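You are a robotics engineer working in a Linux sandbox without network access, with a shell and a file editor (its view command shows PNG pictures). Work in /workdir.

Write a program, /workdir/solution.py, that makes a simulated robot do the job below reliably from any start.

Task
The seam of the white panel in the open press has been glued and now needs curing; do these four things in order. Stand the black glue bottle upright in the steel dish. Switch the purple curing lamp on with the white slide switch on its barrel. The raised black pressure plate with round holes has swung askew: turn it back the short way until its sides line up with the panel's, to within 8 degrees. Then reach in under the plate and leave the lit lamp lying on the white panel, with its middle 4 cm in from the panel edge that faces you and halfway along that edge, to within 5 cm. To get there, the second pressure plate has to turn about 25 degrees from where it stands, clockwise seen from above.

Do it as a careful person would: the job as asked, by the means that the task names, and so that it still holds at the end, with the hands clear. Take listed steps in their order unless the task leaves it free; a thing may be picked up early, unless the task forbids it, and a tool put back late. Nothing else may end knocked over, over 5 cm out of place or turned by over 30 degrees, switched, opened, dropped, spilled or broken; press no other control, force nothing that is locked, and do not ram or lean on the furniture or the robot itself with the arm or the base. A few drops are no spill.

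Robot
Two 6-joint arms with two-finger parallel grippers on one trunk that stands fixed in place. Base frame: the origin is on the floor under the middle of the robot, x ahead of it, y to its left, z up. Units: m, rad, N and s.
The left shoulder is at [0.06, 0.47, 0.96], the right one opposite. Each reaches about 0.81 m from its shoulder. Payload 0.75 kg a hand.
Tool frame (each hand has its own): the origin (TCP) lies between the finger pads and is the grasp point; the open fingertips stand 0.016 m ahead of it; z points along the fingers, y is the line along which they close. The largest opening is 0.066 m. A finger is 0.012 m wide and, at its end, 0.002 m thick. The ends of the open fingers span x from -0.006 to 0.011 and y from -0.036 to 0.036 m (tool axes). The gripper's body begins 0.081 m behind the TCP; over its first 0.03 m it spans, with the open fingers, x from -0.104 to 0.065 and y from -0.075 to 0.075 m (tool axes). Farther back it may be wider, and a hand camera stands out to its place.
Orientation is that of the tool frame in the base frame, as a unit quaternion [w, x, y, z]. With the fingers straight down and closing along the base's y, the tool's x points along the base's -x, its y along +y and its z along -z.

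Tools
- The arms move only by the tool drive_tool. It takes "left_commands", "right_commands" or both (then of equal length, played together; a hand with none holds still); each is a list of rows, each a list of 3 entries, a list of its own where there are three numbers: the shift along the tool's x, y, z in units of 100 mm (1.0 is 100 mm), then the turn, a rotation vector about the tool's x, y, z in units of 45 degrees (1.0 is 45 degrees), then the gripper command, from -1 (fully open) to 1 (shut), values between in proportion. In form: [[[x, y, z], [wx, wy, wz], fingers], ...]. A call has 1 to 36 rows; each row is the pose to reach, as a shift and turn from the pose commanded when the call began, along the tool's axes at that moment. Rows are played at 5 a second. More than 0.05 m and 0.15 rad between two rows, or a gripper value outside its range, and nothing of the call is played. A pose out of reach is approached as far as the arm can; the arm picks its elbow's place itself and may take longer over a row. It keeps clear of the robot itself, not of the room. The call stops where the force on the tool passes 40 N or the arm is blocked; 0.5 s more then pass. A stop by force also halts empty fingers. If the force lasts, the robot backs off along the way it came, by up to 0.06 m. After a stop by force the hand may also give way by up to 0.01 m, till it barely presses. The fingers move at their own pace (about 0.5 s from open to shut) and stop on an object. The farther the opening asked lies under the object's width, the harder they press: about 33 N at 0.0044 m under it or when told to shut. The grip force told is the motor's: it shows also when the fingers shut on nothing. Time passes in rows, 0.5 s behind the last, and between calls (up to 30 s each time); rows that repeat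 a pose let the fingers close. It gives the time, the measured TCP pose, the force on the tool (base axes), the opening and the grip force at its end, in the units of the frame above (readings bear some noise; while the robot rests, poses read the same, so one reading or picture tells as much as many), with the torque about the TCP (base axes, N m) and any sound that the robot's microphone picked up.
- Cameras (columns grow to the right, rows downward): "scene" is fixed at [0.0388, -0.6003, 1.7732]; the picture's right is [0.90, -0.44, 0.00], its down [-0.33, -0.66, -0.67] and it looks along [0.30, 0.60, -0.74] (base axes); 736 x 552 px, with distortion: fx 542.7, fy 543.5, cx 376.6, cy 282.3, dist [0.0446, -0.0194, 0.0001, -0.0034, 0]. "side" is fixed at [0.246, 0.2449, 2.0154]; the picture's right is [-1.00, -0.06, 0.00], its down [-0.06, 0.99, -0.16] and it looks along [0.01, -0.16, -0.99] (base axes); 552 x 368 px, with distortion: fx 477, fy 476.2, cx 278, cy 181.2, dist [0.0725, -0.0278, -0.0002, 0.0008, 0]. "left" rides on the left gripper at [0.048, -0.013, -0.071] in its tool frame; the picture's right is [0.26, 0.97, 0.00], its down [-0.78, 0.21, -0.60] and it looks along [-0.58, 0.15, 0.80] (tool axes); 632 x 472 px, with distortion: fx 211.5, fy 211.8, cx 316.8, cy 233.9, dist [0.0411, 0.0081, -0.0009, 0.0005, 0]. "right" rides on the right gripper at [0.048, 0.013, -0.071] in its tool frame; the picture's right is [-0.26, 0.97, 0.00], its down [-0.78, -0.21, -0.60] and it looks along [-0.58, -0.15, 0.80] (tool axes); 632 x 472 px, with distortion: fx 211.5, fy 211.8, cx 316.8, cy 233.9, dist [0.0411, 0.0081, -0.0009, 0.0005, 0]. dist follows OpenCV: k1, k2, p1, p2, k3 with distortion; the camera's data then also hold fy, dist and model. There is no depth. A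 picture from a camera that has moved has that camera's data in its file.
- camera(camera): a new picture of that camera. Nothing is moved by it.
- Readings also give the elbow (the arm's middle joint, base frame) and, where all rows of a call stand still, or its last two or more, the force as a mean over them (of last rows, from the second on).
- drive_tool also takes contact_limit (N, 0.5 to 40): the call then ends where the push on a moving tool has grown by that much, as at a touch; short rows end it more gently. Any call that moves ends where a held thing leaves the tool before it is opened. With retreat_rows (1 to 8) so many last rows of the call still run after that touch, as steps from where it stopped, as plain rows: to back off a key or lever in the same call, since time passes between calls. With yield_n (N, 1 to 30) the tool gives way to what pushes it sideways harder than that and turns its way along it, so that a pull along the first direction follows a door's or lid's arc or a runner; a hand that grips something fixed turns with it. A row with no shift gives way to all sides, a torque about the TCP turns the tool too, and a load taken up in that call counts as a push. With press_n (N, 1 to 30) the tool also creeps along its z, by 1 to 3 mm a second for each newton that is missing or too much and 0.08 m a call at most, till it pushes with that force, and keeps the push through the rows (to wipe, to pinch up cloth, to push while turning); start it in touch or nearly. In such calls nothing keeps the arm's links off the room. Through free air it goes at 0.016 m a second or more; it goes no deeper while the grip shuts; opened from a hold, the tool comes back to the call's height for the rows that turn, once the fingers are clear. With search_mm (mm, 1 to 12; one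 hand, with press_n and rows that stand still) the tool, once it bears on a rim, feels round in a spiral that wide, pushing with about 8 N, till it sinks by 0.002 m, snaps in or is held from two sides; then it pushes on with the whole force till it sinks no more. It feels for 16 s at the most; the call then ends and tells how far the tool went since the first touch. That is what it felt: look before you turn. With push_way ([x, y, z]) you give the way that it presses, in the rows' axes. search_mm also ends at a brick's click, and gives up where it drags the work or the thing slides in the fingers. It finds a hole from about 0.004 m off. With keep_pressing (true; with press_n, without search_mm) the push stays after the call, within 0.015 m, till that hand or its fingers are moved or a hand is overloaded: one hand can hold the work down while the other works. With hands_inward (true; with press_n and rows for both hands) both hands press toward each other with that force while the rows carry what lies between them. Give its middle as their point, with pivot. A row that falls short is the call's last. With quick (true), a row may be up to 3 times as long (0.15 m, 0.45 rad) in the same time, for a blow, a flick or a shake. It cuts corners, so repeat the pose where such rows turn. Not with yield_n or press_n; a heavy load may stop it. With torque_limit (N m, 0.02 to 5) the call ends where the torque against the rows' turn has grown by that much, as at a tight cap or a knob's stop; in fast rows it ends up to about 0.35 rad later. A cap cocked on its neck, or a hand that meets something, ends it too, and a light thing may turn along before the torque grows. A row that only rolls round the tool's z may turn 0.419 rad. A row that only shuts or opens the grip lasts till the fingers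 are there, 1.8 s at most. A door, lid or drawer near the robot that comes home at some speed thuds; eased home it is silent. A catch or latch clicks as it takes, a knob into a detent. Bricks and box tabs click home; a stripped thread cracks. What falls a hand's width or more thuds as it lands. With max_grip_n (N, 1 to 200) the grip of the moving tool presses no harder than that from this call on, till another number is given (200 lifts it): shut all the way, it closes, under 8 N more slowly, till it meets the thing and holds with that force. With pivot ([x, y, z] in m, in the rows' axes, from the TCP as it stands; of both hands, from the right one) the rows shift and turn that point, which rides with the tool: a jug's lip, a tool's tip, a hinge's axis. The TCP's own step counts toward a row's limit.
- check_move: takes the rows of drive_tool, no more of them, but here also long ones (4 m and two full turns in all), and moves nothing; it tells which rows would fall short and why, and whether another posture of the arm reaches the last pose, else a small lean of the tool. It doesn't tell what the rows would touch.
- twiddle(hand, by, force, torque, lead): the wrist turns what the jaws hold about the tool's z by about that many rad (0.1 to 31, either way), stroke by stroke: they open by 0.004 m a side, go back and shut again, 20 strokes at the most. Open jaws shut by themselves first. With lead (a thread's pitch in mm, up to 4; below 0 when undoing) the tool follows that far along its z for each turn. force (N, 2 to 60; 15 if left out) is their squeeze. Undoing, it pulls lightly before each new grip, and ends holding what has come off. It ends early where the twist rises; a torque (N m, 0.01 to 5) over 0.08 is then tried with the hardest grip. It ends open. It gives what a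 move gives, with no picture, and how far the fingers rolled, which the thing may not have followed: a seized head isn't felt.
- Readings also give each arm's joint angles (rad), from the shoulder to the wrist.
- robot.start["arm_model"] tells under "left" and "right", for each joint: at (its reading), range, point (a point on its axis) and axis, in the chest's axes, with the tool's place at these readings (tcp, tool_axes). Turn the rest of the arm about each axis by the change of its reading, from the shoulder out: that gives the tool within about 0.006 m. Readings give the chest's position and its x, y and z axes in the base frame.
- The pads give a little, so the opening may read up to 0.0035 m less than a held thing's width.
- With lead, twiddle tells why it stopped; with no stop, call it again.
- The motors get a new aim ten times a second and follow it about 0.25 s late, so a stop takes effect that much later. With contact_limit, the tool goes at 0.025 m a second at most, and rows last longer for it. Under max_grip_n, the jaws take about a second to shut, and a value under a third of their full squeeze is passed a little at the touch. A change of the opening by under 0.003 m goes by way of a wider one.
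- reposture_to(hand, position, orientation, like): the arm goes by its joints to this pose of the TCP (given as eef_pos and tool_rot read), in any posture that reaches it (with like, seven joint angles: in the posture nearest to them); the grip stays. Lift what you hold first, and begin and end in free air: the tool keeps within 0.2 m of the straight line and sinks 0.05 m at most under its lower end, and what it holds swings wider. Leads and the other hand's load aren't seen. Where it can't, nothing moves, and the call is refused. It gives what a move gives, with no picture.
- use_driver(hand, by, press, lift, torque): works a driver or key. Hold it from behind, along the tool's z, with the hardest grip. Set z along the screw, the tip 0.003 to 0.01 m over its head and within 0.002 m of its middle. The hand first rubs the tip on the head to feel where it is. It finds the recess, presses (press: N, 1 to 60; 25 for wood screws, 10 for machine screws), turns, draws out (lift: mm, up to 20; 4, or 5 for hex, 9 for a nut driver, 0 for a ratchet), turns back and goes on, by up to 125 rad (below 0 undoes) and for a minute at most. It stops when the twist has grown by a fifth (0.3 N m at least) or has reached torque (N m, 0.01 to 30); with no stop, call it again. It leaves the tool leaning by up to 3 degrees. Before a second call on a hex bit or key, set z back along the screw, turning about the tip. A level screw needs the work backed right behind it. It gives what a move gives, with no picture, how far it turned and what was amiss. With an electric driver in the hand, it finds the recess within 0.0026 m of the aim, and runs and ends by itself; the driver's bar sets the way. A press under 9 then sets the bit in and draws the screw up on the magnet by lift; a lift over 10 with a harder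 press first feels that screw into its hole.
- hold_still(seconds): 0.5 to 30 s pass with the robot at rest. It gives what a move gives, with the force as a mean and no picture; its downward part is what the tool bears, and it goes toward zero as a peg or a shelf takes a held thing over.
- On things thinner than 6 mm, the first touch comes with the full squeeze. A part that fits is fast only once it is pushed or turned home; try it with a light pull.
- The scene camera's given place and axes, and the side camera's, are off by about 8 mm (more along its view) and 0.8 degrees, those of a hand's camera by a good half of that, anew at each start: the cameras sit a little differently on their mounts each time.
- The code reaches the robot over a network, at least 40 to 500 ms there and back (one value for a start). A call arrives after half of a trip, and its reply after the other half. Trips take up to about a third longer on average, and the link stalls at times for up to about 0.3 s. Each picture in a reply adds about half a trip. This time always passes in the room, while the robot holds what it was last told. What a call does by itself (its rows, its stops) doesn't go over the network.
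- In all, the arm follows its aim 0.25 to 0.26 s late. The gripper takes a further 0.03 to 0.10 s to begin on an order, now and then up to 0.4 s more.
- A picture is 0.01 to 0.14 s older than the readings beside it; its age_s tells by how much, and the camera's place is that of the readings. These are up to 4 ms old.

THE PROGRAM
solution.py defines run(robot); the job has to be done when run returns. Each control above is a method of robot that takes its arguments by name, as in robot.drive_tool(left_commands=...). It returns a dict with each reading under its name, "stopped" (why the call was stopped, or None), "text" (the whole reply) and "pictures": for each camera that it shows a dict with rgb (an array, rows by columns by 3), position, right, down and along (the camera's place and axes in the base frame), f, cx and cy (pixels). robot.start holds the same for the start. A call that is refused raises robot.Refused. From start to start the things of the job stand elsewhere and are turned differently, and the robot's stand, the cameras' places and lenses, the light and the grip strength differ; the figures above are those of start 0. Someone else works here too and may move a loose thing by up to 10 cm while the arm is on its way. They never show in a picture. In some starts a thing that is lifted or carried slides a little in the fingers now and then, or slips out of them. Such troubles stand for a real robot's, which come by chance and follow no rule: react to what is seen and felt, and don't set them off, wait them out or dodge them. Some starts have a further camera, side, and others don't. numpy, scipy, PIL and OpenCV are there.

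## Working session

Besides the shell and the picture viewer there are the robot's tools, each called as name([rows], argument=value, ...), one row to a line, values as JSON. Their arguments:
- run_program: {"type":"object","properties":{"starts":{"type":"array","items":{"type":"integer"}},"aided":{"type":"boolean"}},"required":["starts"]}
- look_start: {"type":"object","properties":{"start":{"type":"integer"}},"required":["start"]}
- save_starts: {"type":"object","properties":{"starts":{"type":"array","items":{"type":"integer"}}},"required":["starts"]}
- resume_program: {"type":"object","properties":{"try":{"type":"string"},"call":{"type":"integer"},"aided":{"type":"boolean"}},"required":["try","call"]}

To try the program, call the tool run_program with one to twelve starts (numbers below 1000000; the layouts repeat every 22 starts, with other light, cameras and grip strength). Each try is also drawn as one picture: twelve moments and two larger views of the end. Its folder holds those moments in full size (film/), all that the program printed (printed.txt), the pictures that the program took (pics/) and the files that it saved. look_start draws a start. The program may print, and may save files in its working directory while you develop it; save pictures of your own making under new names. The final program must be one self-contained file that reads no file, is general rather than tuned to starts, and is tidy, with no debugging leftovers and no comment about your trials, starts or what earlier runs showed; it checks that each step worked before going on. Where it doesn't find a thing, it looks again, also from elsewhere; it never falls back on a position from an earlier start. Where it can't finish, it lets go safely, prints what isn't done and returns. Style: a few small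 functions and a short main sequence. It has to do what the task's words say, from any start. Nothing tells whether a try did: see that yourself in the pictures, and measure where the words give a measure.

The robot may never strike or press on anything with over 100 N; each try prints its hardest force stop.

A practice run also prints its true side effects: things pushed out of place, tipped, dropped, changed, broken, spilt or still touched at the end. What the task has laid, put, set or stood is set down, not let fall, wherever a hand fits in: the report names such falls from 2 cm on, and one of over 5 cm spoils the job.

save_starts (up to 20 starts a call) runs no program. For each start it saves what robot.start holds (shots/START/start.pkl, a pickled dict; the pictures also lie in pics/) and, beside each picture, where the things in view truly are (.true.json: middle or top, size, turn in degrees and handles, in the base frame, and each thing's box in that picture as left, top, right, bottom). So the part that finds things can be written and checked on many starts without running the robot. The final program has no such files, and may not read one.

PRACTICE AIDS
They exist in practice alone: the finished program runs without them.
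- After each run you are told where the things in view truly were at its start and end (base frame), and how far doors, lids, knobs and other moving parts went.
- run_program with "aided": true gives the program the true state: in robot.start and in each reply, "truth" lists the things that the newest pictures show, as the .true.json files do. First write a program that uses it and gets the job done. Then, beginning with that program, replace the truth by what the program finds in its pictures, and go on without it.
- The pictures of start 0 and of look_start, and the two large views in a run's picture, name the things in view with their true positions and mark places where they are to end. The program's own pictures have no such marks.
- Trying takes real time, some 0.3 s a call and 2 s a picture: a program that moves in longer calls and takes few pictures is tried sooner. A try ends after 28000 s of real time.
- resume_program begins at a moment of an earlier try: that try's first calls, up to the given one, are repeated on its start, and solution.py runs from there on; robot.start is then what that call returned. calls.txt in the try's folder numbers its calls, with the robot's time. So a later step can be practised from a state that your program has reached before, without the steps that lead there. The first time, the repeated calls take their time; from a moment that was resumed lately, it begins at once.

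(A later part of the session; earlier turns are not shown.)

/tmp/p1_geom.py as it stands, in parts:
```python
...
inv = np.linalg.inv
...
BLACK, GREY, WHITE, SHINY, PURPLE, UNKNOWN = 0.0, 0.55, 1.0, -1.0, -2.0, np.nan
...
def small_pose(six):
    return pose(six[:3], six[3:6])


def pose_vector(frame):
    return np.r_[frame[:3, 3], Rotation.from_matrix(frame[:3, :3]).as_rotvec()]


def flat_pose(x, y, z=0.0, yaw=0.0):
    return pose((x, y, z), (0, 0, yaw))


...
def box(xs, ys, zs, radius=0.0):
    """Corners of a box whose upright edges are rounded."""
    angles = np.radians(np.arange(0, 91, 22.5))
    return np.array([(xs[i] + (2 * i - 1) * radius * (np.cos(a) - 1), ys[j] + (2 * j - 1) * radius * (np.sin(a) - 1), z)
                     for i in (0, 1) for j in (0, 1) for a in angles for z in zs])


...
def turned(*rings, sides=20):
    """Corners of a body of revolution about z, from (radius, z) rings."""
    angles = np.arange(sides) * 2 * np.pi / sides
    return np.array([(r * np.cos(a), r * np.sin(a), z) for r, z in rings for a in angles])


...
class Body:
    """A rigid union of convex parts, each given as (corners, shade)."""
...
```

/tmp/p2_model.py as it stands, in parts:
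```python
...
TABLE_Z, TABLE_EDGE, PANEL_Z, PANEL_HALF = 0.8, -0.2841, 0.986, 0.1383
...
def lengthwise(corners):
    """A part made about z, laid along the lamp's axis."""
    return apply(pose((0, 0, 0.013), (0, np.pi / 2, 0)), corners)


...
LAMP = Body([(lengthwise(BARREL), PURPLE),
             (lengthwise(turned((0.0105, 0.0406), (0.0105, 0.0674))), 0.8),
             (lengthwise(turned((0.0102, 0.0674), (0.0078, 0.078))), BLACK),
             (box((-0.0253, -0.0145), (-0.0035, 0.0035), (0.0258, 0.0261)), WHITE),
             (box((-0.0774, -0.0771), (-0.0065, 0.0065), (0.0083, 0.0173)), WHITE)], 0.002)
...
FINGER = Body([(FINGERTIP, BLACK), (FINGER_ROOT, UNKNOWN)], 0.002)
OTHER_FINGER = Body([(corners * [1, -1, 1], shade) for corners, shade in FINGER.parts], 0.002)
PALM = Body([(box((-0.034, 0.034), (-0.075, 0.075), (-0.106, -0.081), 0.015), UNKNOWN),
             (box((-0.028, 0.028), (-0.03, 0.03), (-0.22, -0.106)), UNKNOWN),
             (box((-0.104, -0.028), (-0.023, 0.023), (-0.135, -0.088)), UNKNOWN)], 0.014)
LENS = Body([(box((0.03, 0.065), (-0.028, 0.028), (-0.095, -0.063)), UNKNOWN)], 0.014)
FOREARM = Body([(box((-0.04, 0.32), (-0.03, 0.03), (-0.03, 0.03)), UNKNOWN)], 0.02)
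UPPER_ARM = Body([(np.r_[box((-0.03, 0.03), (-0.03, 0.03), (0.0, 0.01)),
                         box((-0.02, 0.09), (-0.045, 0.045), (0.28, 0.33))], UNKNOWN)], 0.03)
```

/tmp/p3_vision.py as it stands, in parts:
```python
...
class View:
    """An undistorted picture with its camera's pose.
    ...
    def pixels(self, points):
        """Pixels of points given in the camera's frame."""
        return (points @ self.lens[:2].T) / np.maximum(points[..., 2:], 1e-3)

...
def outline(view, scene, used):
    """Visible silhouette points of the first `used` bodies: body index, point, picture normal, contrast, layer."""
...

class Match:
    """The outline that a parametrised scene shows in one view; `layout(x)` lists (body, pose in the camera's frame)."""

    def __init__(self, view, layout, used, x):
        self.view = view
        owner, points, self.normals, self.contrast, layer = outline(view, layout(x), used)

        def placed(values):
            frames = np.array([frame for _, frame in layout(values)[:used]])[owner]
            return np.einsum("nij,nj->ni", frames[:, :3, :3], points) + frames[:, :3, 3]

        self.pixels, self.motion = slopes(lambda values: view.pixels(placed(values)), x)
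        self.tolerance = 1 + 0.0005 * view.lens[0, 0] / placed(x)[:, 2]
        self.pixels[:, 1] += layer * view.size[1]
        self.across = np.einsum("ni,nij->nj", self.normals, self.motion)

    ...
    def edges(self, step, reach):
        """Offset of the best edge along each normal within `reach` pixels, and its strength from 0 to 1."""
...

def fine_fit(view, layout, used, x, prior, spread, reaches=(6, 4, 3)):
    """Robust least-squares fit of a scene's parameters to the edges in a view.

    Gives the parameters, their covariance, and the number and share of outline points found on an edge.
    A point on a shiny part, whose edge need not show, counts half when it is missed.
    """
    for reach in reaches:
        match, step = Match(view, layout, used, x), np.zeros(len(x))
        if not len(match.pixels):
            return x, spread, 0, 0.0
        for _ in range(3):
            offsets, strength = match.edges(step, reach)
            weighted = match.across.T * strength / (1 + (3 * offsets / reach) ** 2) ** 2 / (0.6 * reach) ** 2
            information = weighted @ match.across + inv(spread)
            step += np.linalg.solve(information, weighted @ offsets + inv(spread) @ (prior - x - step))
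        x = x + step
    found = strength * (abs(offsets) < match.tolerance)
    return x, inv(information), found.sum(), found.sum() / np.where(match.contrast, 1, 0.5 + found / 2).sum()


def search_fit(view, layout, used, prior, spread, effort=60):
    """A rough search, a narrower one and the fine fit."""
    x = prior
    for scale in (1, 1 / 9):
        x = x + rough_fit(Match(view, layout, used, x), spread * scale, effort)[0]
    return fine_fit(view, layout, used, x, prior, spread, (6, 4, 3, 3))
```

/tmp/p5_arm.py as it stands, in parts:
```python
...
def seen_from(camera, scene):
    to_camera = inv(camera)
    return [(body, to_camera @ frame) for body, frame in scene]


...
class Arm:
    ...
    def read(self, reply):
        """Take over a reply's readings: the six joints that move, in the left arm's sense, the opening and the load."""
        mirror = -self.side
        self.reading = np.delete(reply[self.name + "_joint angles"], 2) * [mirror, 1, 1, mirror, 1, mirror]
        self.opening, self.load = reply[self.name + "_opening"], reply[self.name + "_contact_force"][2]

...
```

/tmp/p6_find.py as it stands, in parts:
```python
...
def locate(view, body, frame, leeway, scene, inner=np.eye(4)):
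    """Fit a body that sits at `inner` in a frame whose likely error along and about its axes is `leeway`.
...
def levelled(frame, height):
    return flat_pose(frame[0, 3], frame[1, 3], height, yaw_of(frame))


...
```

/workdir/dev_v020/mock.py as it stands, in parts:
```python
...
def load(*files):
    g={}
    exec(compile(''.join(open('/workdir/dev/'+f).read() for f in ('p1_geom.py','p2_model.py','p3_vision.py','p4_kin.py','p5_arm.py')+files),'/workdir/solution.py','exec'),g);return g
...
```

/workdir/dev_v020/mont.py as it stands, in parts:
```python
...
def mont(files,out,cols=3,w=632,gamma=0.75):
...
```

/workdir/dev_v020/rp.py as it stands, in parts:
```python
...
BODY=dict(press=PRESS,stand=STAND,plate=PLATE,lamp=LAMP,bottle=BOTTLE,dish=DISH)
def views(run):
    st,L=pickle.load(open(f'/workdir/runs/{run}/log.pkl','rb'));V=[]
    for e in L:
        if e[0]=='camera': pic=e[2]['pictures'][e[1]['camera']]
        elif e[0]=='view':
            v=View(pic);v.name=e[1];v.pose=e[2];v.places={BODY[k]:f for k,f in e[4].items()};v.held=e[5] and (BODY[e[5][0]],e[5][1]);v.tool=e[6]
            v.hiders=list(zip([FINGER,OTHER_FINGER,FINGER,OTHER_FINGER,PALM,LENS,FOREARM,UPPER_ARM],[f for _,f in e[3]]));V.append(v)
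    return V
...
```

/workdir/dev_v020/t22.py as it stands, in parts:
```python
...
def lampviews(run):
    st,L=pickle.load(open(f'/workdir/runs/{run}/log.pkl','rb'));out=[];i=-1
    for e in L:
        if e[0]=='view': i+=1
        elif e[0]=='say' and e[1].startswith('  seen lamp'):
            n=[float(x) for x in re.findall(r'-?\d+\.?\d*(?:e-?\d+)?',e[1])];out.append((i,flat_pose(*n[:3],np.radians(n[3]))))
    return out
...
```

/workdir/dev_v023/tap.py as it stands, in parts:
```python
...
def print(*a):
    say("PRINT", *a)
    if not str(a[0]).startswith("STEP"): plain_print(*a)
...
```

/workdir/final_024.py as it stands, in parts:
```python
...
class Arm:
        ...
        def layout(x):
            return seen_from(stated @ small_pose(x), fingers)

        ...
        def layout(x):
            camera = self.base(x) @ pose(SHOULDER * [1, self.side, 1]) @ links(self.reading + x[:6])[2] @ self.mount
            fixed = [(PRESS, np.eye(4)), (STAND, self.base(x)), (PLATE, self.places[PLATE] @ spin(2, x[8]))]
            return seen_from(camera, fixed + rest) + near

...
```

View /workdir/m0.png

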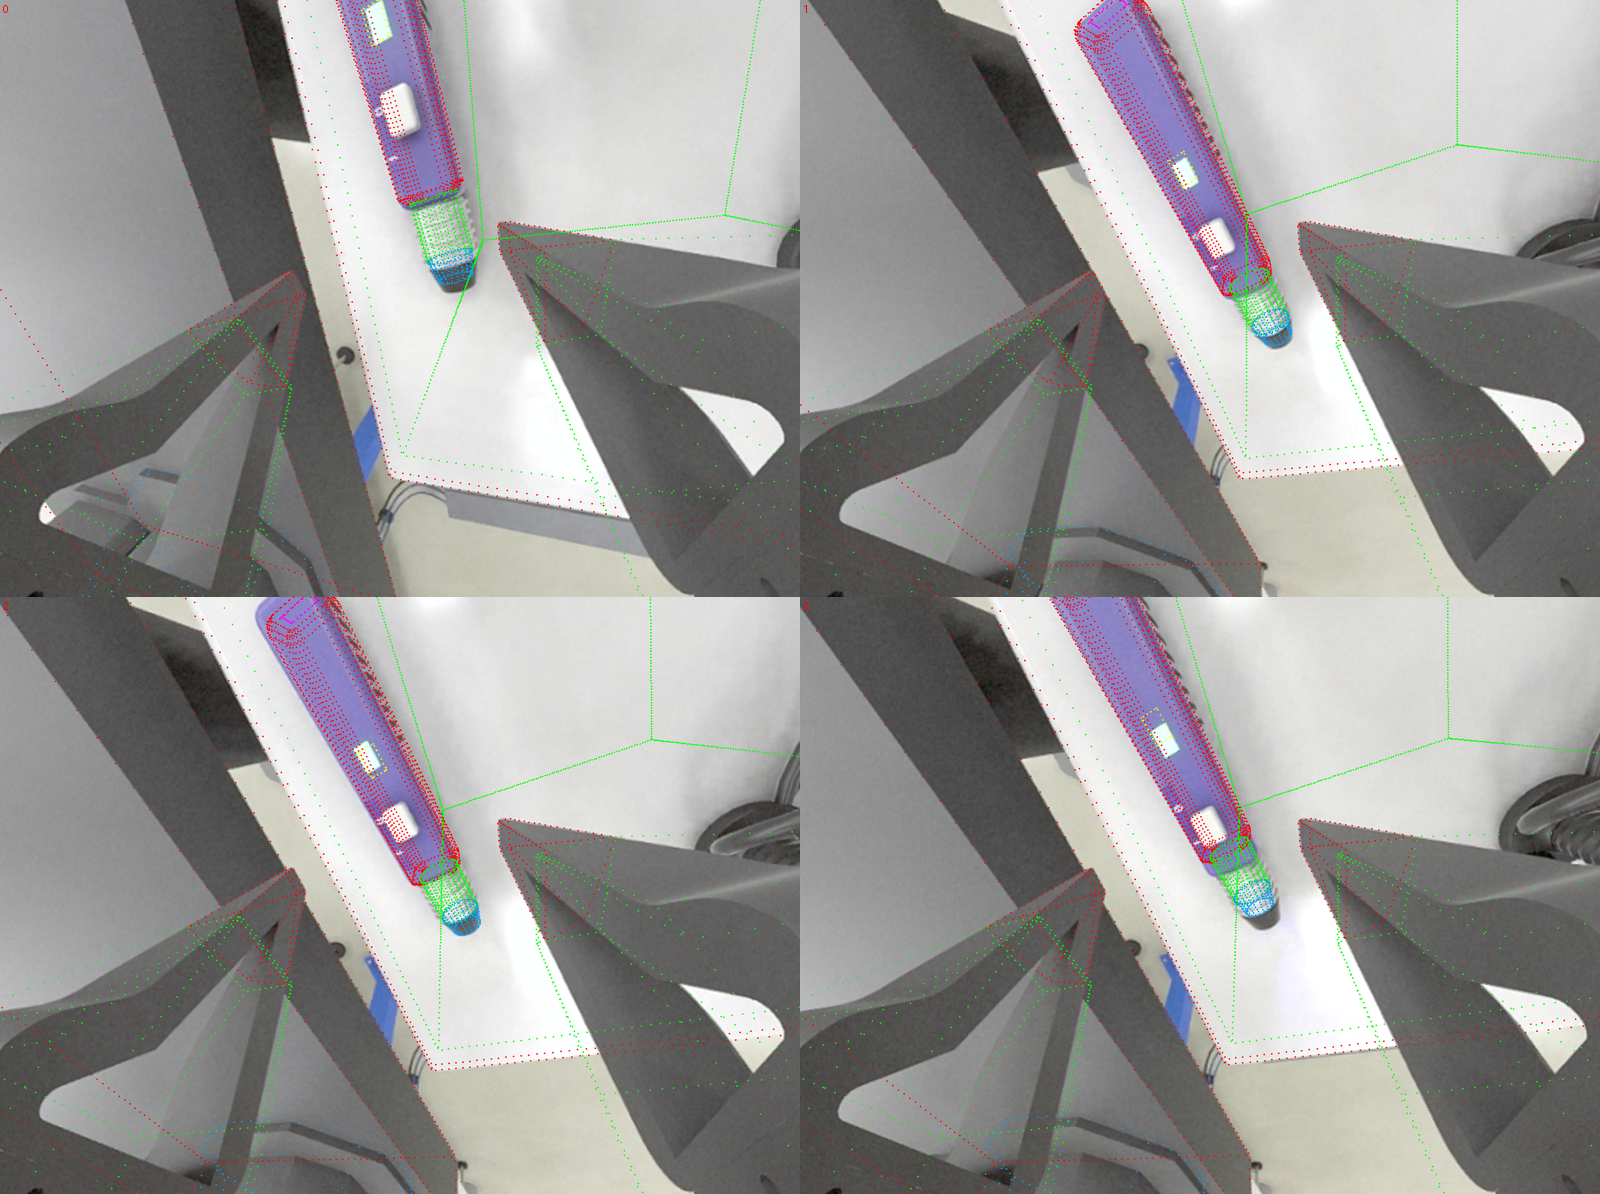

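```bash
cd /workdir/dev && export OMP_NUM_THREADS=1 OPENBLAS_NUM_THREADS=1 && cat > t40.py <<'E'
from rp import *
V=views(sys.argv[1]);ims=[]
def draw(v,frame,scene,layer):
    lay=lambda x:[(LAMP,inv(v.pose)@frame@small_pose(x))]+seen_from(v.pose,scene)
    m=Match(v,lay,1,np.zeros(6));off,st=m.edges(np.zeros(6),3);H=v.size[1]
    im=(255*np.clip(v.rgb,0,1)).astype(np.uint8) if not layer else np.dstack([(255*np.clip((v.layers[H:]+.6)/.7,0,1)).astype(np.uint8)]*3)
    im=cv2.resize(im,None,fx=3,fy=3,interpolation=cv2.INTER_CUBIC)
    for p,o,s,t in zip(m.pixels,off,st,m.tolerance):
        u=((p%[10000,H])+.5)*3-.5;cv2.circle(im,(int(u[0]),int(u[1])),2,(0,255,0) if s>.5 and abs(o)<t else (255,0,0),-1)
    f=(st*(abs(off)<m.tolerance));print('   n',len(f),'found',f.sum().round())
    return im[0:900,600:1400]
for i in map(int,sys.argv[2:]):
    v=V[i];scene=[it for it in v.places.items() if it[0] is not LAMP]+v.hiders;last=levelled(v.places[LAMP],.8)
    ims.append(draw(v,last,scene,1))
    for end in (np.eye(4),flat_pose(-.0365,0,0,np.pi)):
        f,e=locate(v,LAMP,last@end,(0.008, 0.008, 0.004, 0.015, 0.015, 0.08),scene);print(i,e,(pose_vector(inv(last@end)@f)*[1e3,1e3,1e3,57,57,57]).round(1))
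        ims.append(draw(v,f,scene,0))
mont(ims,'/workdir/m0.png',3,530,1)
E
cat mont.py; python t40.py 025_start71 20 26
```

```text
import sys,glob
from PIL import Image, ImageDraw
def mont(files,out,cols=3,w=632,gamma=0.75):
    ims=[Image.open(f).convert('RGB') if isinstance(f,str) else Image.fromarray(f) for f in files]
    h=int(w*ims[0].size[1]/ims[0].size[0])
    W=Image.new('RGB',(cols*w,((len(ims)+cols-1)//cols)*h))
    for i,im in enumerate(ims):
        im=im.point(lambda v:255*(v/255)**gamma).resize((w,h),Image.LANCZOS)
        ImageDraw.Draw(im).text((3,3),'/'.join(files[i].split('/')[-3::2]) if isinstance(files[i],str) else str(i),fill=(255,0,0))
        W.paste(im,(i%cols*w,i//cols*h))
    W.save(out)
if __name__=='__main__':
    mont(sys.argv[3:],'/workdir/m0.png',int(sys.argv[1]),int(sys.argv[2]))
   n 170 found 80.0
20 44.478624146431684 [ 1.6 -0.1  1.6 -0.   0.1 -0.1]
   n 162 found 102.0
20 62.0 [ 1.5  1.3 -2.8  0.1  0.1 -0.1]
   n 146 found 80.0
   n 157 found 38.0
26 40.0 [-0.4 -1.8 -2.1 -0.2 -0.5  0.7]
   n 166 found 103.0
26 16.234411470592015 [ 5.4  1.9 -1.5  0.   0.2  0.6]
   n 140 found 78.0
```

View /workdir/m0.png

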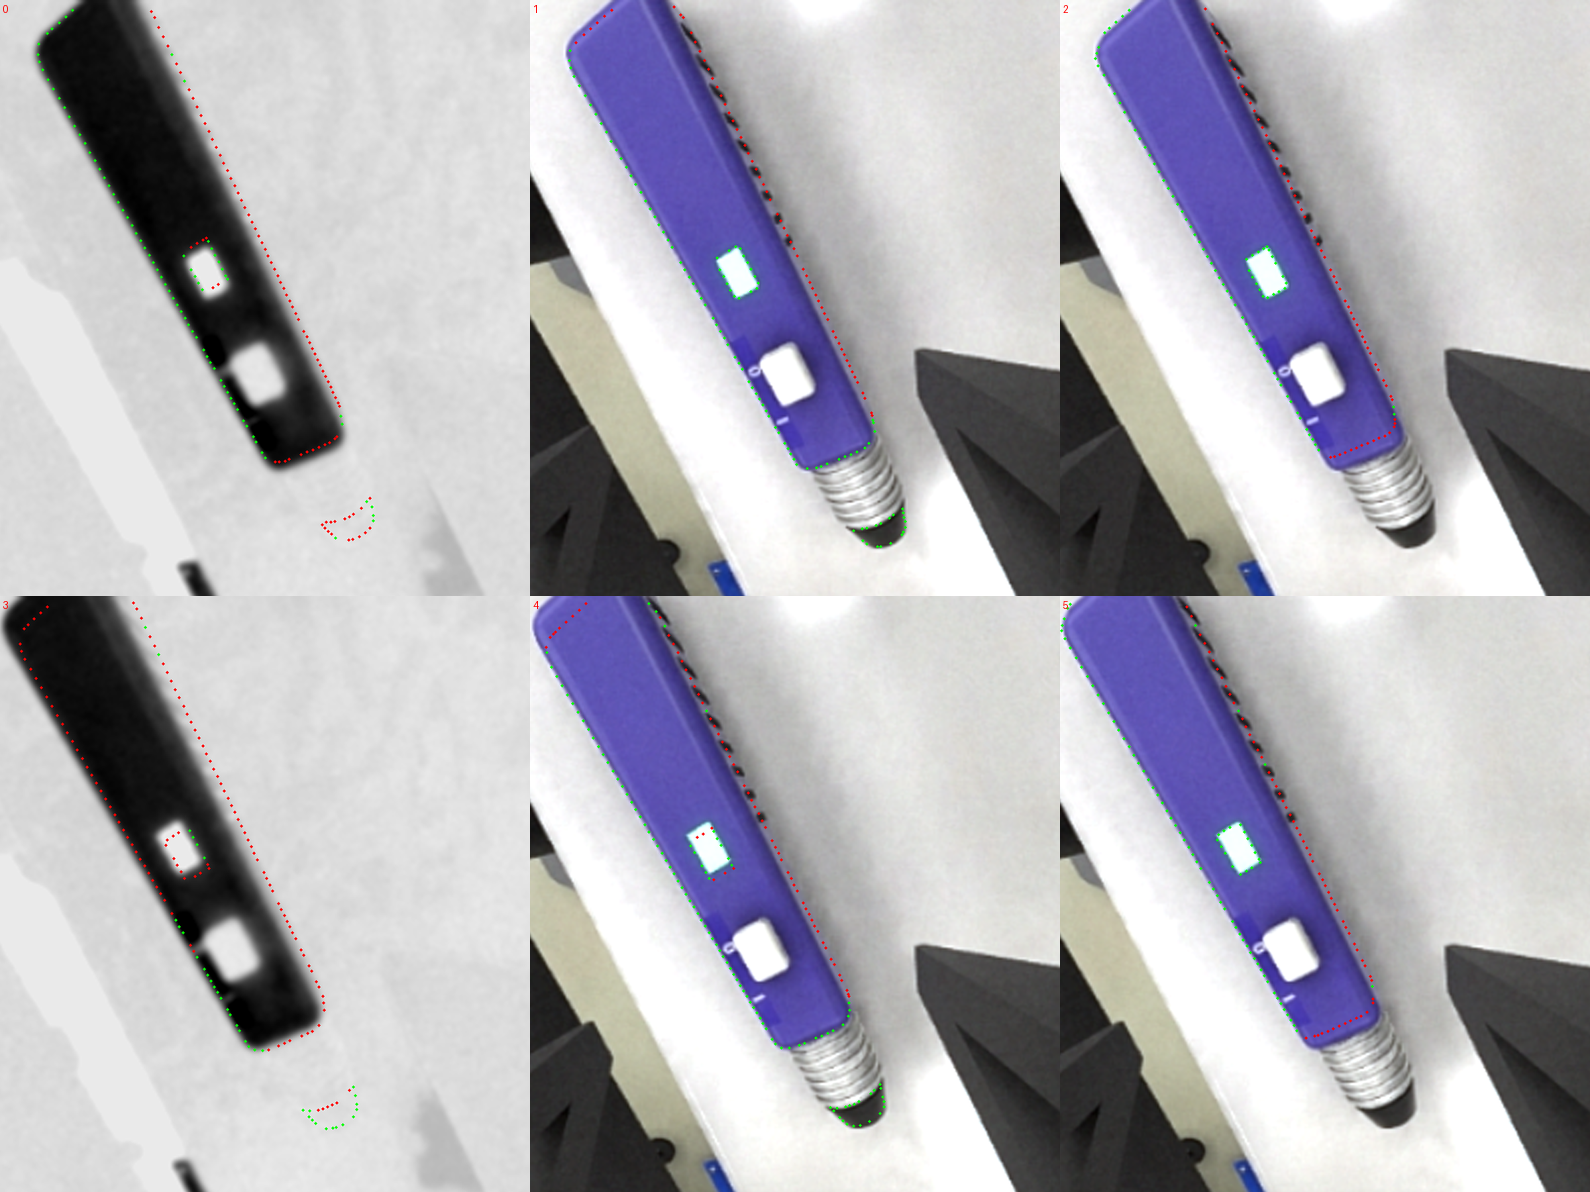

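```bash
cd /workdir/dev && export OMP_NUM_THREADS=1 OPENBLAS_NUM_THREADS=1 && cat lfit.py mock.py; python - <<'E'
import json,glob
for f in sorted(glob.glob('/workdir/shots/*/pics/*scene*.true.json')+glob.glob('/workdir/shots/*/*scene*.true.json'))[:2]:
    d=json.load(open(f));d=d if isinstance(d,list) else d.get('things',d)
    for t in d:
        if 'lamp' in t['name']: print(t)
E
ls ../runs | grep -c .; ls -d ../runs/0{18,20,21,22,23,25}* | wc -l
```

```text
# refit the lamp's shape on hand views
from t9 import *
from scipy.optimize import least_squares
RUNS=['009_start0','009_start19']+[f'010_start{k}' for k in range(1,7)]
def lamp(p):
    w,r,c,xr,xf,cf,wy,wz,wz0,a0,a1,aw,r1,x1,r2,r3,x2,h=p
    L=lambda P:apply(pose((0,0,.0131),(0,np.pi/2,0)),P)
    return Body([(L(np.r_[square(w,(xr+c,xf-cf),r),square(w-.3*c,[xr+.3*c],r-.2*c),square(w-c,[xr],max(r-.7*c,.0005)),square(w-cf,[xf],max(r-.7*cf,.0005))]),PURPLE),
      (lengthwise(turned((r1,xf),(r1,x1)),h),.8),(lengthwise(turned((r2,x1),(r3,x2)),h),BLACK),
      (box((a0,a1),(-aw,aw),(.0131+w,.0131+w+.0003)),WHITE),(box((xr-.0003,xr),(-wy,wy),(wz0-wz,wz0+wz)),WHITE)],.002)
P=np.array([.0128,.005,.003,-.0763,.0398,.002,.0065,.0045,.013,-.0253,-.0145,.0035,.0105,.0674,.0102,.0078,.0772,.013])
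N='w r c xr xf cf wy wz wz0 a0 a1 aw r1 x1 r2 r3 x2 h'.split()
D=[]
for run in RUNS:
    for i,v in enumerate(views(run)):
        f=v.held[1] if v.held and v.held[0] is LAMP else v.places.get(LAMP)
        if f is None or np.linalg.norm((f-v.pose)[:3,3])>.25: continue
        sc=[x for x in v.places.items() if x[0] is not LAMP]+v.hiders
        f,ev=locate(v,lamp(P),f,(.004,.004,.004,.02,.05,.04),sc,penalty=0)
        if ev>50: D.append([v,f,sc,run,i])
D=D[::2];print(len(D))
def score(p,refit):
    B=lamp(p);tot=0;n=0
    for d in D:
        v,f,sc=d[:3];o=seen_from(v.pose,sc);s=inv(v.pose)@f
        lay=lambda x:[(B,s@small_pose(x))]+o
        x=fine_fit(v,lay,1,np.zeros(6),np.zeros(6),np.diag([.002,.002,.0005,.01,.02,.02])**2,(3,))[0]
        if refit: d[1]=f@small_pose(x)
        off,st=Match(v,lay,1,x).edges(np.zeros(6),3);tot+=(st*np.exp(-.5*(off/.8)**2)).mean()
    return tot/len(D)
best=score(P,1);best=score(P,0);print(best)
for step in (.0008,.0004):
    for k in range(1,len(P)):
        for sg in (1,-1):
            imp=False
            while True:
                q=P.copy();q[k]+=sg*step
                s=score(q,0) if q[k]*P[k]>0 else 0
                if s>best+.0005: P,best,imp=q,s,True
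                else: break
            if imp: break
    score(P,1);best=score(P,0);print(round(best,3),dict(zip(N,P.round(4).tolist())),flush=True)
import sys,copy,json,time
import numpy as np
from data import start
def load(*files):
    g={}
    exec(compile(''.join(open('/workdir/dev/'+f).read() for f in ('p1_geom.py','p2_model.py','p3_vision.py','p4_kin.py','p5_arm.py')+files),'/workdir/solution.py','exec'),g);return g
class Mock:
    class Refused(Exception): pass
    def __init__(s,g,n):
        s.g=g;s.start=start(n);s.start['truth']=json.load(open(f'/workdir/shots/{n}/pics/000_scene.true.json'))['things']
        s.r={k:v for k,v in s.start.items() if k not in('pictures','truth')};s.r['stopped']=None;s.rows=0;s.calls=0
    def drive_tool(s,**k):
        g=s.g;s.calls+=1
        for h,m in(('left',-1),('right',1)):
            if h+'_commands' in k:
                sg=np.array([m,1,1,m,1,m]);T=g['links'](np.delete(s.r[h+'_joint angles'],2)*sg)[2];p=np.eye(4)
                assert len(k[h+'_commands'])<=36
                for a,b,c in k[h+'_commands']:
                    D=g['pose'](np.array(a)/10,np.array(b)*np.pi/4);d=g['pose_vector'](np.linalg.inv(p)@D);p=D;s.rows+=1
                    assert np.linalg.norm(d[:3])<.05 and np.linalg.norm(d[3:])<.15,d
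                s.r[h+'_joint angles']=list(np.insert(g['solve'](T@D)*sg,2,0));s.r[h+'_opening']=(1-c)*.033
        return dict(s.r)
    def camera(s,camera): return dict(pictures=s.start['pictures'])
{'name': 'curing lamp switch', 'centre': [0.314, -0.14, 0.83], 'handles': [[0.314, -0.14, 0.831]], 'moves': 'slides', 'axis': [-1.0, 0.03, 0.0], 'now': 0.0, 'shut_open': [0.0, 0.008], 'box': [398, 408, 406, 415]}
{'name': 'curing lamp', 'centre': [0.322, -0.14, 0.813], 'size': [0.158, 0.026, 0.026], 'yaw': 178.0, 'tilt': 0, 'foot_top_z': [0.8, 0.826], 'box': [367, 392, 444, 434]}
{'name': 'curing lamp switch', 'centre': [0.351, -0.093, 0.83], 'handles': [[0.351, -0.093, 0.831]], 'moves': 'slides', 'axis': [0.67, -0.74, 0.0], 'now': 0.0, 'shut_open': [0.0, 0.008], 'box': [415, 415, 423, 422]}
{'name': 'curing lamp', 'centre': [0.345, -0.087, 0.813], 'size': [0.158, 0.026, 0.026], 'yaw': -48.0, 'tilt': 0, 'foot_top_z': [0.8, 0.826], 'box': [375, 408, 456, 437]}
117
53
```

```bash
cd /workdir/dev && export OMP_NUM_THREADS=1 OPENBLAS_NUM_THREADS=1 && cat > t41.py <<'E'
# collect lamp views (lamp lying, not held) from the logged runs
from mock import *
import pickle,glob,re
D=[]
for d in sorted(sum([glob.glob(f'/workdir/runs/{r}_*') for r in ('018','020','022','023','025')],[])):
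    st,L=pickle.load(open(d+'/log.pkl','rb'));cur=None;i=-1
    for e in L:
        if e[0]=='camera': pic=e[2]['pictures'][e[1]['camera']]
        elif e[0]=='view':
            i+=1;cur=dict(run=d[14:],i=i,pic=pic,pose=e[2],hid=[f for _,f in e[3]],places=e[4],held=e[5],seen=None,slide=None)
            if 'lamp' in e[4] and not(e[5] and e[5][0]=='lamp') and np.linalg.norm((e[4]['lamp']-e[2])[:3,3])<.3: D.append(cur)
        elif e[0]=='say' and e[1].startswith('  seen lamp'):
            m=re.match(r'  seen lamp \[(.*)\] (\S+)',e[1]);cur['seen']=np.r_[np.array(m[1].split(),float),float(m[2])]
keep=[]
for c in D:
    f=c['places']['lamp'];yaw=np.degrees(np.arctan2(f[1,0],f[0,0]))
    same=c['seen'] is not None and np.linalg.norm(c['seen'][:3]-f[:3,3])<.02 and abs((c['seen'][3]-yaw+180)%360-180)<15
    if same or (c['run']=='025_start71' and c['i'] in(20,23,28,32,38)): keep.append(c)
print(len(D),len(keep),np.histogram([np.linalg.norm((c['places']['lamp']-c['pose'])[:3,3]) for c in keep],[0,.1,.13,.16,.2,.3])[0])
pickle.dump(keep,open('/tmp/lampviews.pkl','wb'))
E
python t41.py; ls -la /tmp/lampviews.pkl
```

```text
644 515 [  1   5  77 174 258]
-rw-r--r-- 1 agent agent 462149063 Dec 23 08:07 /tmp/lampviews.pkl
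```

```bash
cd /workdir/dev && export OMP_NUM_THREADS=1 OPENBLAS_NUM_THREADS=1 && cat > t42.py <<'E'
# refit the lamp's shape on many hand views
from rp import *
D=pickle.load(open('/tmp/lampviews.pkl','rb'))
def mk(c):
    v=View(c['pic']);v.pose=c['pose'];v.hiders=list(zip([FINGER,OTHER_FINGER,FINGER,OTHER_FINGER,PALM,LENS,FOREARM,UPPER_ARM],c['hid']))
    sc=[(BODY[k],f) for k,f in c['places'].items() if k!='lamp']+v.hiders;f=c['places']['lamp']
    return v,levelled(f,PANEL_Z if f[2,3]>.9 else TABLE_Z),sc
def lamp(p):
    w,h,r,c,xr,xf,cf,a0,a1,aw,r1,x1,r2,r3,x2=p
    sq=lambda d,zs,rr:box((-h+d,h-d),(-w+d,w-d),zs,max(rr,.0005))
    return Body([(lengthwise(np.r_[sq(0,(xr+c,xf-cf),r),sq(.3*c,[xr+.3*c],r-.2*c),sq(c,[xr],r-.7*c),sq(cf,[xf],r-.7*cf)]),PURPLE),
      (lengthwise(turned((r1,xf),(r1,x1))),.8),(lengthwise(turned((r2,x1),(r3,x2))),BLACK),
      (box((a0,a1),(-aw,aw),(.013+h,.013+h+.0003)),WHITE),(box((xr-.0003,xr),(-.0065,.0065),(.0083,.0173)),WHITE)],.002)
P=np.array([.0128,.0128,.005,.0033,-.0771,.0406,.003,-.0253,-.0145,.0035,.0105,.0674,.0102,.0078,.078])
N='w h r c xr xf cf a0 a1 aw r1 x1 r2 r3 x2'.split()
if __name__=='__main__':
    part=int(sys.argv[1])
    D=[c for c in D if np.linalg.norm((c['places']['lamp']-c['pose'])[:3,3])<.2][part::4];E=[]
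    for c in D:
        v,f,sc=mk(c);f,ev=locate(v,LAMP,f,(.006,.006,.003,.015,.015,.06),sc)
        if ev>30: E.append([v,f,seen_from(v.pose,sc)])
    print(len(E))
    def score(p,refit):
        B=lamp(p);tot=0
        for d in E:
            v,f,o=d;s=inv(v.pose)@f;lay=lambda x:[(B,s@small_pose(x))]+o
            x=fine_fit(v,lay,1,np.zeros(6),np.zeros(6),np.diag([.002,.002,.001,.01,.01,.02])**2,(5,))[0]
            if refit: d[1]=f@small_pose(x)
            off,st=Match(v,lay,1,x).edges(np.zeros(6),4);tot+=(st*np.exp(-.5*(off/1.)**2)).mean()
        return tot/len(E)
    score(P,1);best=score(P,0);print(best,flush=True)
    for step in (.0006,.0003):
        for k in (0,1,2,3,4,5,6,7,8):
            for sg in (-1,1):
                imp=False
                while True:
                    q=P.copy();q[k]+=sg*step*(2 if k==2 else 1);s=score(q,0)
                    if s>best+.001: P,best,imp=q,s,True
                    else: break
                if imp: break
        score(P,1);best=score(P,0);print(round(best,3),dict(zip(N,P.round(4).tolist())),flush=True)
E
time (python t42.py 0 > s1.txt 2>&1 & python t42.py 1 > s2.txt 2>&1; wait); cat s1.txt s2.txt
```

```text
64
0.8545706826205578
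0.868 {'w': 0.0128, 'h': 0.0128, 'r': 0.005, 'c': 0.0039, 'xr': -0.0777, 'xf': 0.0406, 'cf': 0.003, 'a0': -0.0253, 'a1': -0.0139, 'aw': 0.0035, 'r1': 0.0105, 'x1': 0.0674, 'r2': 0.0102, 'r3': 0.0078, 'x2': 0.078}
0.876 {'w': 0.0128, 'h': 0.0128, 'r': 0.005, 'c': 0.0045, 'xr': -0.078, 'xf': 0.0409, 'cf': 0.003, 'a0': -0.0253, 'a1': -0.0139, 'aw': 0.0035, 'r1': 0.0105, 'x1': 0.0674, 'r2': 0.0102, 'r3': 0.0078, 'x2': 0.078}
64
0.849779338767067
0.858 {'w': 0.0128, 'h': 0.0128, 'r': 0.005, 'c': 0.0033, 'xr': -0.0777, 'xf': 0.0406, 'cf': 0.003, 'a0': -0.0259, 'a1': -0.0145, 'aw': 0.0035, 'r1': 0.0105, 'x1': 0.0674, 'r2': 0.0102, 'r3': 0.0078, 'x2': 0.078}
0.862 {'w': 0.0128, 'h': 0.0128, 'r': 0.005, 'c': 0.0036, 'xr': -0.078, 'xf': 0.0406, 'cf': 0.003, 'a0': -0.0259, 'a1': -0.0145, 'aw': 0.0035, 'r1': 0.0105, 'x1': 0.0674, 'r2': 0.0102, 'r3': 0.0078, 'x2': 0.078}
real	0m50.202s
user	1m32.916s
sys	0m1.261s
```

```bash
cd /workdir/dev && export OMP_NUM_THREADS=1 OPENBLAS_NUM_THREADS=1 && cat > t43.py <<'E'
# forward-vs-reversed evidence under variants of the fine fit
from t42 import *
src=open('p3_vision.py').read();a=src.index('def fine_fit');b=src.index('def search_fit');FF=src[a:b]
W='(3 * offsets / reach) ** 2'
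assert W in FF
VAR={'0':FF,
 's1':FF.replace(W,'(offsets / np.maximum(reach / 3, match.tolerance)) ** 2'),
 's15':FF.replace(W,'(offsets / np.maximum(reach / 3, 1.5 * match.tolerance - .5)) ** 2'),
 's2':FF.replace(W,'(offsets / np.maximum(reach / 3, 2 * match.tolerance - 1)) ** 2'),
}
P2=P.copy();P2[3:5]=.004,-.078;L2=lamp(P2)
part=int(sys.argv[1]);R=[]
for c in D[part::2]:
    v,f,sc=mk(c);r={}
    for name,body in (('0',LAMP),('0',L2),('s1',L2),('s15',L2),('s2',L2)):
        exec(VAR[name],g)
        o=[g['locate'](v,body,f@end,(0.008,0.008,0.004,0.015,0.015,0.08),sc) for end in (np.eye(4),flat_pose(-.0365,0,0,np.pi))]
        r[name+('' if body is LAMP else 'L')]=np.r_[o[0][1],o[1][1],pose_vector(inv(f)@o[0][0])]
    R.append((c['run'],c['i'],np.linalg.norm((f-v.pose)[:3,3]),r))
pickle.dump(R,open(f'/tmp/r43_{part}.pkl','wb'))
E
cat > t44.py <<'E'
import pickle,numpy as np
R=pickle.load(open('/tmp/r43_0.pkl','rb'))+pickle.load(open('/tmp/r43_1.pkl','rb'))
for k in R[0][3]:
    A=np.array([r[3][k] for r in R]);m=A[:,0]-A[:,1]
    print(k,'fwd pct',np.percentile(A[:,0],[1,5,50]).round(),'margin',np.percentile(m,[0,1,3,10,50]).round(),'n<-4',(m<-4).sum(),'n<12',(m<12).sum(),'z rms',(1e3*np.sqrt((A[:,4]**2).mean())).round(2),'xy med/95',(1e3*np.percentile(np.hypot(A[:,2],A[:,3]),[50,95])).round(2))
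for r in R:
    if min(x[0]-x[1] for x in r[3].values())<5: print(r[0],r[1],round(r[2],2),' '.join(f'{k}:{x[0]:.0f}/{x[1]:.0f}' for k,x in r[3].items()))
E
time (python t43.py 0 & python t43.py 1; wait); python t44.py
```

```text
0 fwd pct [-30.  38. 106.] margin [-53. -11.  -2.  12.  43.] n<-4 11 n<12 53 z rms 1.51 xy med/95 [2.07 9.17]
0L fwd pct [-27.  37. 107.] margin [-52. -12.  -2.  10.  42.] n<-4 14 n<12 58 z rms 1.45 xy med/95 [2.21 9.04]
s1L fwd pct [-22.  39. 109.] margin [-62. -44.  -1.  11.  39.] n<-4 11 n<12 56 z rms 1.54 xy med/95 [2.27 8.87]
s15L fwd pct [-24.  40. 110.] margin [-60.  -9.   0.  13.  40.] n<-4 9 n<12 51 z rms 1.53 xy med/95 [2.26 8.72]
s2L fwd pct [-25.  40. 112.] margin [-14.  -6.   0.  13.  39.] n<-4 8 n<12 47 z rms 1.55 xy med/95 [2.25 8.63]
018_start23 6 0.27 0:19/13 0L:22/13 s1L:19/22 s15L:19/23 s2L:20/21
018_start25 5 0.14 0:71/60 0L:70/59 s1L:69/64 s15L:69/66 s2L:70/79
018_start25 8 0.27 0:18/16 0L:19/19 s1L:19/20 s15L:19/21 s2L:19/19
020_start35 25 0.24 0:-43/-22 0L:-45/-27 s1L:-27/-18 s15L:-32/-20 s2L:-26/-21
020_start35 28 0.24 0:-32/-27 0L:-24/-28 s1L:-20/-27 s15L:-16/-26 s2L:-27/-26
020_start35 30 0.24 0:-30/-30 0L:-27/-28 s1L:-23/-27 s15L:-26/-27 s2L:-25/-30
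022_start40 4 0.29 0:15/12 0L:15/12 s1L:14/13 s15L:14/13 s2L:14/13
022_start41 4 0.22 0:88/90 0L:81/89 s1L:82/90 s15L:84/89 s2L:82/89
022_start45 19 0.19 0:71/57 0L:71/57 s1L:72/72 s15L:70/80 s2L:71/85
022_start47 3 0.24 0:38/36 0L:38/35 s1L:38/35 s15L:38/35 s2L:38/35
022_start47 5 0.13 0:46/43 0L:48/41 s1L:51/42 s15L:52/44 s2L:52/44
022_start48 36 0.16 0:13/14 0L:13/15 s1L:13/14 s15L:13/14 s2L:13/14
022_start49 28 0.17 0:53/13 0L:54/9 s1L:56/115 s15L:54/113 s2L:156/112
023_start54 3 0.25 0:24/25 0L:29/27 s1L:30/26 s15L:35/26 s2L:36/26
023_start63 4 0.22 0:94/91 0L:98/91 s1L:100/91 s15L:100/91 s2L:100/91
023_start64 6 0.25 0:37/31 0L:37/34 s1L:39/33 s15L:40/33 s2L:40/33
025_start71 22 0.17 0:91/70 0L:59/63 s1L:105/61 s15L:113/68 s2L:127/63
025_start71 27 0.16 0:53/57 0L:59/59 s1L:159/100 s15L:136/106 s2L:156/104
025_start71 30 0.19 0:121/105 0L:137/128 s1L:136/132 s15L:135/139 s2L:135/138
025_start71 32 0.16 0:51/104 0L:60/112 s1L:155/118 s15L:157/117 s2L:154/117
025_start71 38 0.17 0:58/89 0L:64/113 s1L:62/115 s15L:61/119 s2L:147/114
025_start71 41 0.16 0:60/16 0L:64/69 s1L:64/120 s15L:141/118 s2L:148/119
025_start73 15 0.17 0:59/-4 0L:63/-3 s1L:66/1 s15L:62/38 s2L:66/68
018_start23 4 0.26 0:18/20 0L:13/21 s1L:22/17 s15L:22/19 s2L:22/19
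018_start23 7 0.26 0:12/9 0L:12/13 s1L:19/21 s15L:18/21 s2L:23/22
018_start25 4 0.19 0:59/59 0L:63/59 s1L:62/59 s15L:60/59 s2L:60/60
018_start25 6 0.24 0:19/20 0L:19/19 s1L:19/18 s15L:19/18 s2L:19/17
018_start26 24 0.17 0:70/81 0L:72/79 s1L:119/89 s15L:119/90 s2L:120/89
018_start30 5 0.25 0:68/66 0L:70/71 s1L:71/66 s15L:72/68 s2L:71/70
020_start31 61 0.24 0:98/51 0L:104/62 s1L:98/89 s15L:93/90 s2L:96/89
020_start31 109 0.24 0:91/80 0L:88/80 s1L:89/84 s15L:89/82 s2L:89/84
020_start35 24 0.25 0:-30/-29 0L:-29/-34 s1L:-31/-33 s15L:-28/-34 s2L:-27/-37
020_start35 27 0.24 0:-46/-50 0L:-45/-50 s1L:-27/-46 s15L:-30/-41 s2L:-28/-22
020_start35 29 0.24 0:-42/-31 0L:-39/-25 s1L:-33/-27 s15L:-28/-26 s2L:-30/-25
020_start35 31 0.24 0:-43/-40 0L:-42/-45 s1L:-43/-24 s15L:-26/-44 s2L:-24/-40
020_start35 36 0.2 0:19/19 0L:21/20 s1L:20/18 s15L:20/17 s2L:19/17
020_start36 13 0.16 0:84/87 0L:87/80 s1L:91/112 s15L:144/113 s2L:171/113
022_start41 19 0.17 0:80/78 0L:81/76 s1L:86/82 s15L:85/85 s2L:86/93
022_start47 4 0.17 0:54/57 0L:56/54 s1L:61/58 s15L:65/60 s2L:67/61
022_start52 19 0.21 0:42/15 0L:43/16 s1L:44/16 s15L:46/48 s2L:74/17
023_start60 20 0.17 0:127/112 0L:113/116 s1L:126/114 s15L:131/116 s2L:130/114
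023_start61 31 0.18 0:98/96 0L:125/80 s1L:125/91 s15L:125/90 s2L:125/91
023_start62 4 0.28 0:27/30 0L:27/28 s1L:27/28 s15L:29/28 s2L:29/28
023_start63 5 0.17 0:105/103 0L:101/106 s1L:101/101 s15L:102/108 s2L:102/108
025_start71 20 0.16 0:44/62 0L:58/66 s1L:60/112 s15L:140/120 s2L:146/119
025_start71 23 0.17 0:59/65 0L:57/62 s1L:58/120 s15L:58/118 s2L:138/103
025_start71 28 0.16 0:42/61 0L:54/106 s1L:143/121 s15L:157/122 s2L:168/122
025_start71 31 0.16 0:58/62 0L:61/60 s1L:64/111 s15L:144/120 s2L:151/118
025_start71 37 0.16 0:84/72 0L:58/71 s1L:134/88 s15L:138/89 s2L:137/88
025_start73 16 0.16 0:53/-5 0L:60/-6 s1L:60/50 s15L:61/97 s2L:164/96
025_start73 20 0.18 0:105/70 0L:103/82 s1L:102/97 s15L:102/98 s2L:102/98
real	2m31.040s
user	4m55.914s
sys	0m1.677s
```

```bash
cd /workdir/dev && export OMP_NUM_THREADS=1 OPENBLAS_NUM_THREADS=1 && cat > t43.py <<'E'
# forward-vs-reversed evidence under variants of the fine fit
from t42 import *
src=open('p3_vision.py').read();FF=src[src.index('class Match'):src.index('def search_fit')]
W='(3 * offsets / reach) ** 2';T='self.tolerance = 1 + 0.0005 * view'
assert W in FF and T in FF
def var(tol,scale): return FF.replace(T,f'self.layer=layer;self.tolerance = 1 + {tol} * view').replace(W,f'(offsets / ({scale})) ** 2')
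VAR={'A':var('0.0005','np.maximum(reach / 3, match.layer*(2 * match.tolerance - 1))'),
 'B':var('(0.0005+0.0005*layer)','np.maximum(reach / 3, match.layer*match.tolerance)'),
 'C':var('(0.0005+0.0003*layer)','reach / 3 + 2*match.layer'),
 'D':var('0.0005','reach / 3 + 2*match.layer'),
 'E':var('0.0005','reach / 3 + 3*match.layer'),
}
part=int(sys.argv[1]);R=[]
for c in D[part::2]:
    v,f,sc=mk(c);r={}
    for name in VAR:
        exec(VAR[name],g)
        o=[g['locate'](v,LAMP,f@end,(0.008,0.008,0.004,0.015,0.015,0.08),sc) for end in (np.eye(4),flat_pose(-.0365,0,0,np.pi))]
        r[name]=np.r_[o[0][1],o[1][1],pose_vector(inv(f)@o[0][0])]
    R.append((c['run'],c['i'],np.linalg.norm((f-v.pose)[:3,3]),r))
pickle.dump(R,open(f'/tmp/r43_{part}.pkl','wb'))
E
mkdir -p /tmp/v0 && cp /tmp/r43_?.pkl /tmp/v0/; sed -i 's/if min(x\[0\]-x\[1\] for x in r\[3\].values())<5:/if min(x[0]-x[1] for x in r[3].values())<5 and max(x[:2].max() for x in r[3].values())>40:/' t44.py
time (python t43.py 0 & python t43.py 1; wait); python t44.py
```

```text
A fwd pct [-27.  39. 109.] margin [-20.  -3.   0.  13.  40.] n<-4 5 n<12 51 z rms 1.63 xy med/95 [2.24 8.67]
B fwd pct [-26.  39. 111.] margin [-9. -3.  1. 12. 39.] n<-4 4 n<12 51 z rms 1.63 xy med/95 [2.24 8.67]
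C fwd pct [-24.  39. 112.] margin [-20.  -5.   0.  12.  38.] n<-4 7 n<12 50 z rms 1.72 xy med/95 [2.27 8.62]
D fwd pct [-24.  38. 111.] margin [-16.  -5.  -0.  12.  39.] n<-4 8 n<12 49 z rms 1.72 xy med/95 [2.27 8.62]
E fwd pct [-25.  39. 111.] margin [-11.  -5.   1.  12.  39.] n<-4 8 n<12 53 z rms 1.61 xy med/95 [2.28 8.74]
018_start25 5 0.14 A:70/76 B:74/76 C:71/76 D:71/74 E:68/77
022_start41 4 0.22 A:82/91 B:84/93 C:84/93 D:84/91 E:85/90
022_start45 19 0.19 A:72/92 B:100/104 C:103/102 D:85/92 E:93/98
023_start63 4 0.22 A:96/91 B:98/94 C:98/91 D:96/90 E:96/91
025_start71 30 0.19 A:138/141 B:138/141 C:135/140 D:135/140 E:135/141
025_start73 15 0.17 A:69/42 B:73/44 C:65/85 D:63/79 E:143/1
018_start25 4 0.19 A:59/60 B:69/70 C:70/69 D:58/63 E:62/62
018_start30 5 0.25 A:71/69 B:74/75 C:73/73 D:70/69 E:70/69
020_start31 109 0.24 A:90/81 B:90/85 C:91/86 D:91/82 E:91/79
020_start32 30 0.22 A:106/100 B:108/102 C:102/104 D:102/104 E:103/98
022_start41 19 0.17 A:85/88 B:85/92 C:85/90 D:85/86 E:84/95
022_start47 4 0.17 A:69/57 B:71/69 C:72/66 D:70/58 E:71/62
023_start63 5 0.17 A:106/98 B:108/104 C:109/109 D:107/107 E:107/106
025_start73 16 0.16 A:84/94 B:140/98 C:174/98 D:174/94 E:172/80
025_start73 37 0.18 A:109/92 B:111/94 C:107/99 D:107/97 E:105/102
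real	2m45.918s
user	5m20.918s
sys	0m1.918s
```

```bash
cd /workdir/dev && export OMP_NUM_THREADS=1 OPENBLAS_NUM_THREADS=1 && cat ed.py && python - <<'E'
s=open('p3_vision.py').read()
def sub(a,b):
    global s
    assert s.count(a)==1,a
    s=s.replace(a,b)
sub("owner, points, self.normals, self.contrast, layer = outline(view, layout(x), used)","owner, points, self.normals, self.contrast, self.tinted = outline(view, layout(x), used)")
sub("self.tolerance = 1 + 0.0005 * view.lens[0, 0] / placed(x)[:, 2]","self.tolerance = 1 + np.where(self.tinted, 0.001, 0.0005) * view.lens[0, 0] / placed(x)[:, 2]")
sub("self.pixels[:, 1] += layer * view.size[1]","self.pixels[:, 1] += self.tinted * view.size[1]")
sub("""            return x, spread, 0, 0.0
""","""            return x, spread, 0, 0.0
        scatter = np.maximum(reach / 3, match.tinted * match.tolerance)
""")
sub("(1 + (3 * offsets / reach) ** 2) ** 2","(1 + (offsets / scatter) ** 2) ** 2")
open('p3_vision.py','w').write(s)
E
cat > t45.py <<'E'
# full lamp finder + switch reading on the logged views, old build against new
from t42 import *
old={};exec(compile(open('/workdir/final_024.py').read(),'old','exec'),old)
g['debug']=lambda *a:0
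part=int(sys.argv[1]);R=[]
for c in D[part::2]:
    r=[]
    for G in (old,g):
        v=G['View'](c['pic']);v.pose=c['pose'];hid=list(zip([G[k] for k in 'FINGER OTHER_FINGER FINGER OTHER_FINGER PALM LENS FOREARM UPPER_ARM'.split()],c['hid']))
        sc=[(G[k.upper()],f) for k,f in c['places'].items() if k!='lamp']+hid;last=c['places']['lamp']
        f=G['find_lamp'](v,sc,last,True)
        if f is None: r.append([np.nan]*4);continue
        ro=G['lamp_roll'](v,f,sc);r.append([np.linalg.norm((f-last)[:2,3]),f[:3,0]@last[:3,0],np.nan if ro is None else ro,G['switch_slide'](v,f,sc)])
    R.append((c['run'],c['i'],r))
pickle.dump(R,open(f'/tmp/r45_{part}.pkl','wb'))
E
time (python t45.py 0 & python t45.py 1; wait); python - <<'E'
import pickle,numpy as np
np.set_printoptions(precision=3,suppress=True)
R=pickle.load(open('/tmp/r45_0.pkl','rb'))+pickle.load(open('/tmp/r45_1.pkl','rb'));A=np.array([r[2] for r in R])
for k in (0,1):
    a=A[:,k];print('none',np.isnan(a[:,0]).sum(),'rev',(a[:,1]<0).sum(),'far',(a[:,0]>.02).sum(),'rolled',(abs(a[:,2])>0).sum(),'slide hist',np.histogram(a[:,3][~np.isnan(a[:,3])],[0,.2,.3,.4,.6,.7,.8,.85,.9,1.01])[0])
for r,a in zip(R,A):
    if np.isnan(a[0,0])!=np.isnan(a[1,0]) or (a[:,1]<0).any() or abs(a[0,3]-a[1,3])>.12 or .3<a[1,3]<.8: print(r[0],r[1],a[0],a[1])
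E
```

```text
def sub(f,a,b):
    f='/workdir/dev/'+f;s=open(f).read();assert s.count(a)==1,(f,a,s.count(a));open(f,'w').write(s.replace(a,b))
def between(f,a,b,new):
    f='/workdir/dev/'+f;s=open(f).read();assert s.count(a)==1,(f,a,s.count(a));i=s.index(a);j=s.index(b,i+1) if b else len(s);open(f,'w').write(s[:i]+new+s[j:])
none 7 rev 5 far 5 rolled 5 slide hist [167  11   0   6   0   6   9  15 194]
none 9 rev 0 far 0 rolled 0 slide hist [168  11   0   1   0   3   8  19 197]
018_start23 33 [0.001 1.      nan   nan] [nan nan nan nan]
018_start25 23 [0.002 1.      nan 0.745] [0.002 1.      nan 0.763]
018_start28 24 [0.002 1.      nan 0.569] [0.001 1.      nan 0.512]
018_start33 18 [0.004 1.      nan 0.176] [0.003 1.      nan 0.   ]
022_start41 4 [0.004 1.    0.    0.291] [nan nan nan nan]
022_start52 27 [0.002 1.    0.    0.8  ] [0.002 1.    0.    0.794]
023_start58 19 [0.001 1.    0.    0.79 ] [0.001 1.    0.    0.788]
025_start71 32 [ 0.031 -1.     1.     0.448] [0.012 1.    0.    0.917]
025_start71 38 [ 0.045 -1.     1.     0.447] [0.004 1.    0.    0.871]
025_start71 20 [ 0.039 -1.     1.     0.446] [0.004 1.    0.    0.056]
025_start71 23 [ 0.047 -1.     1.     0.448] [0.005 1.    0.    0.042]
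025_start71 28 [ 0.026 -1.     1.     0.446] [0.016 1.    0.    0.893]
real	2m10.289s
user	4m9.430s
sys	0m3.604s
```

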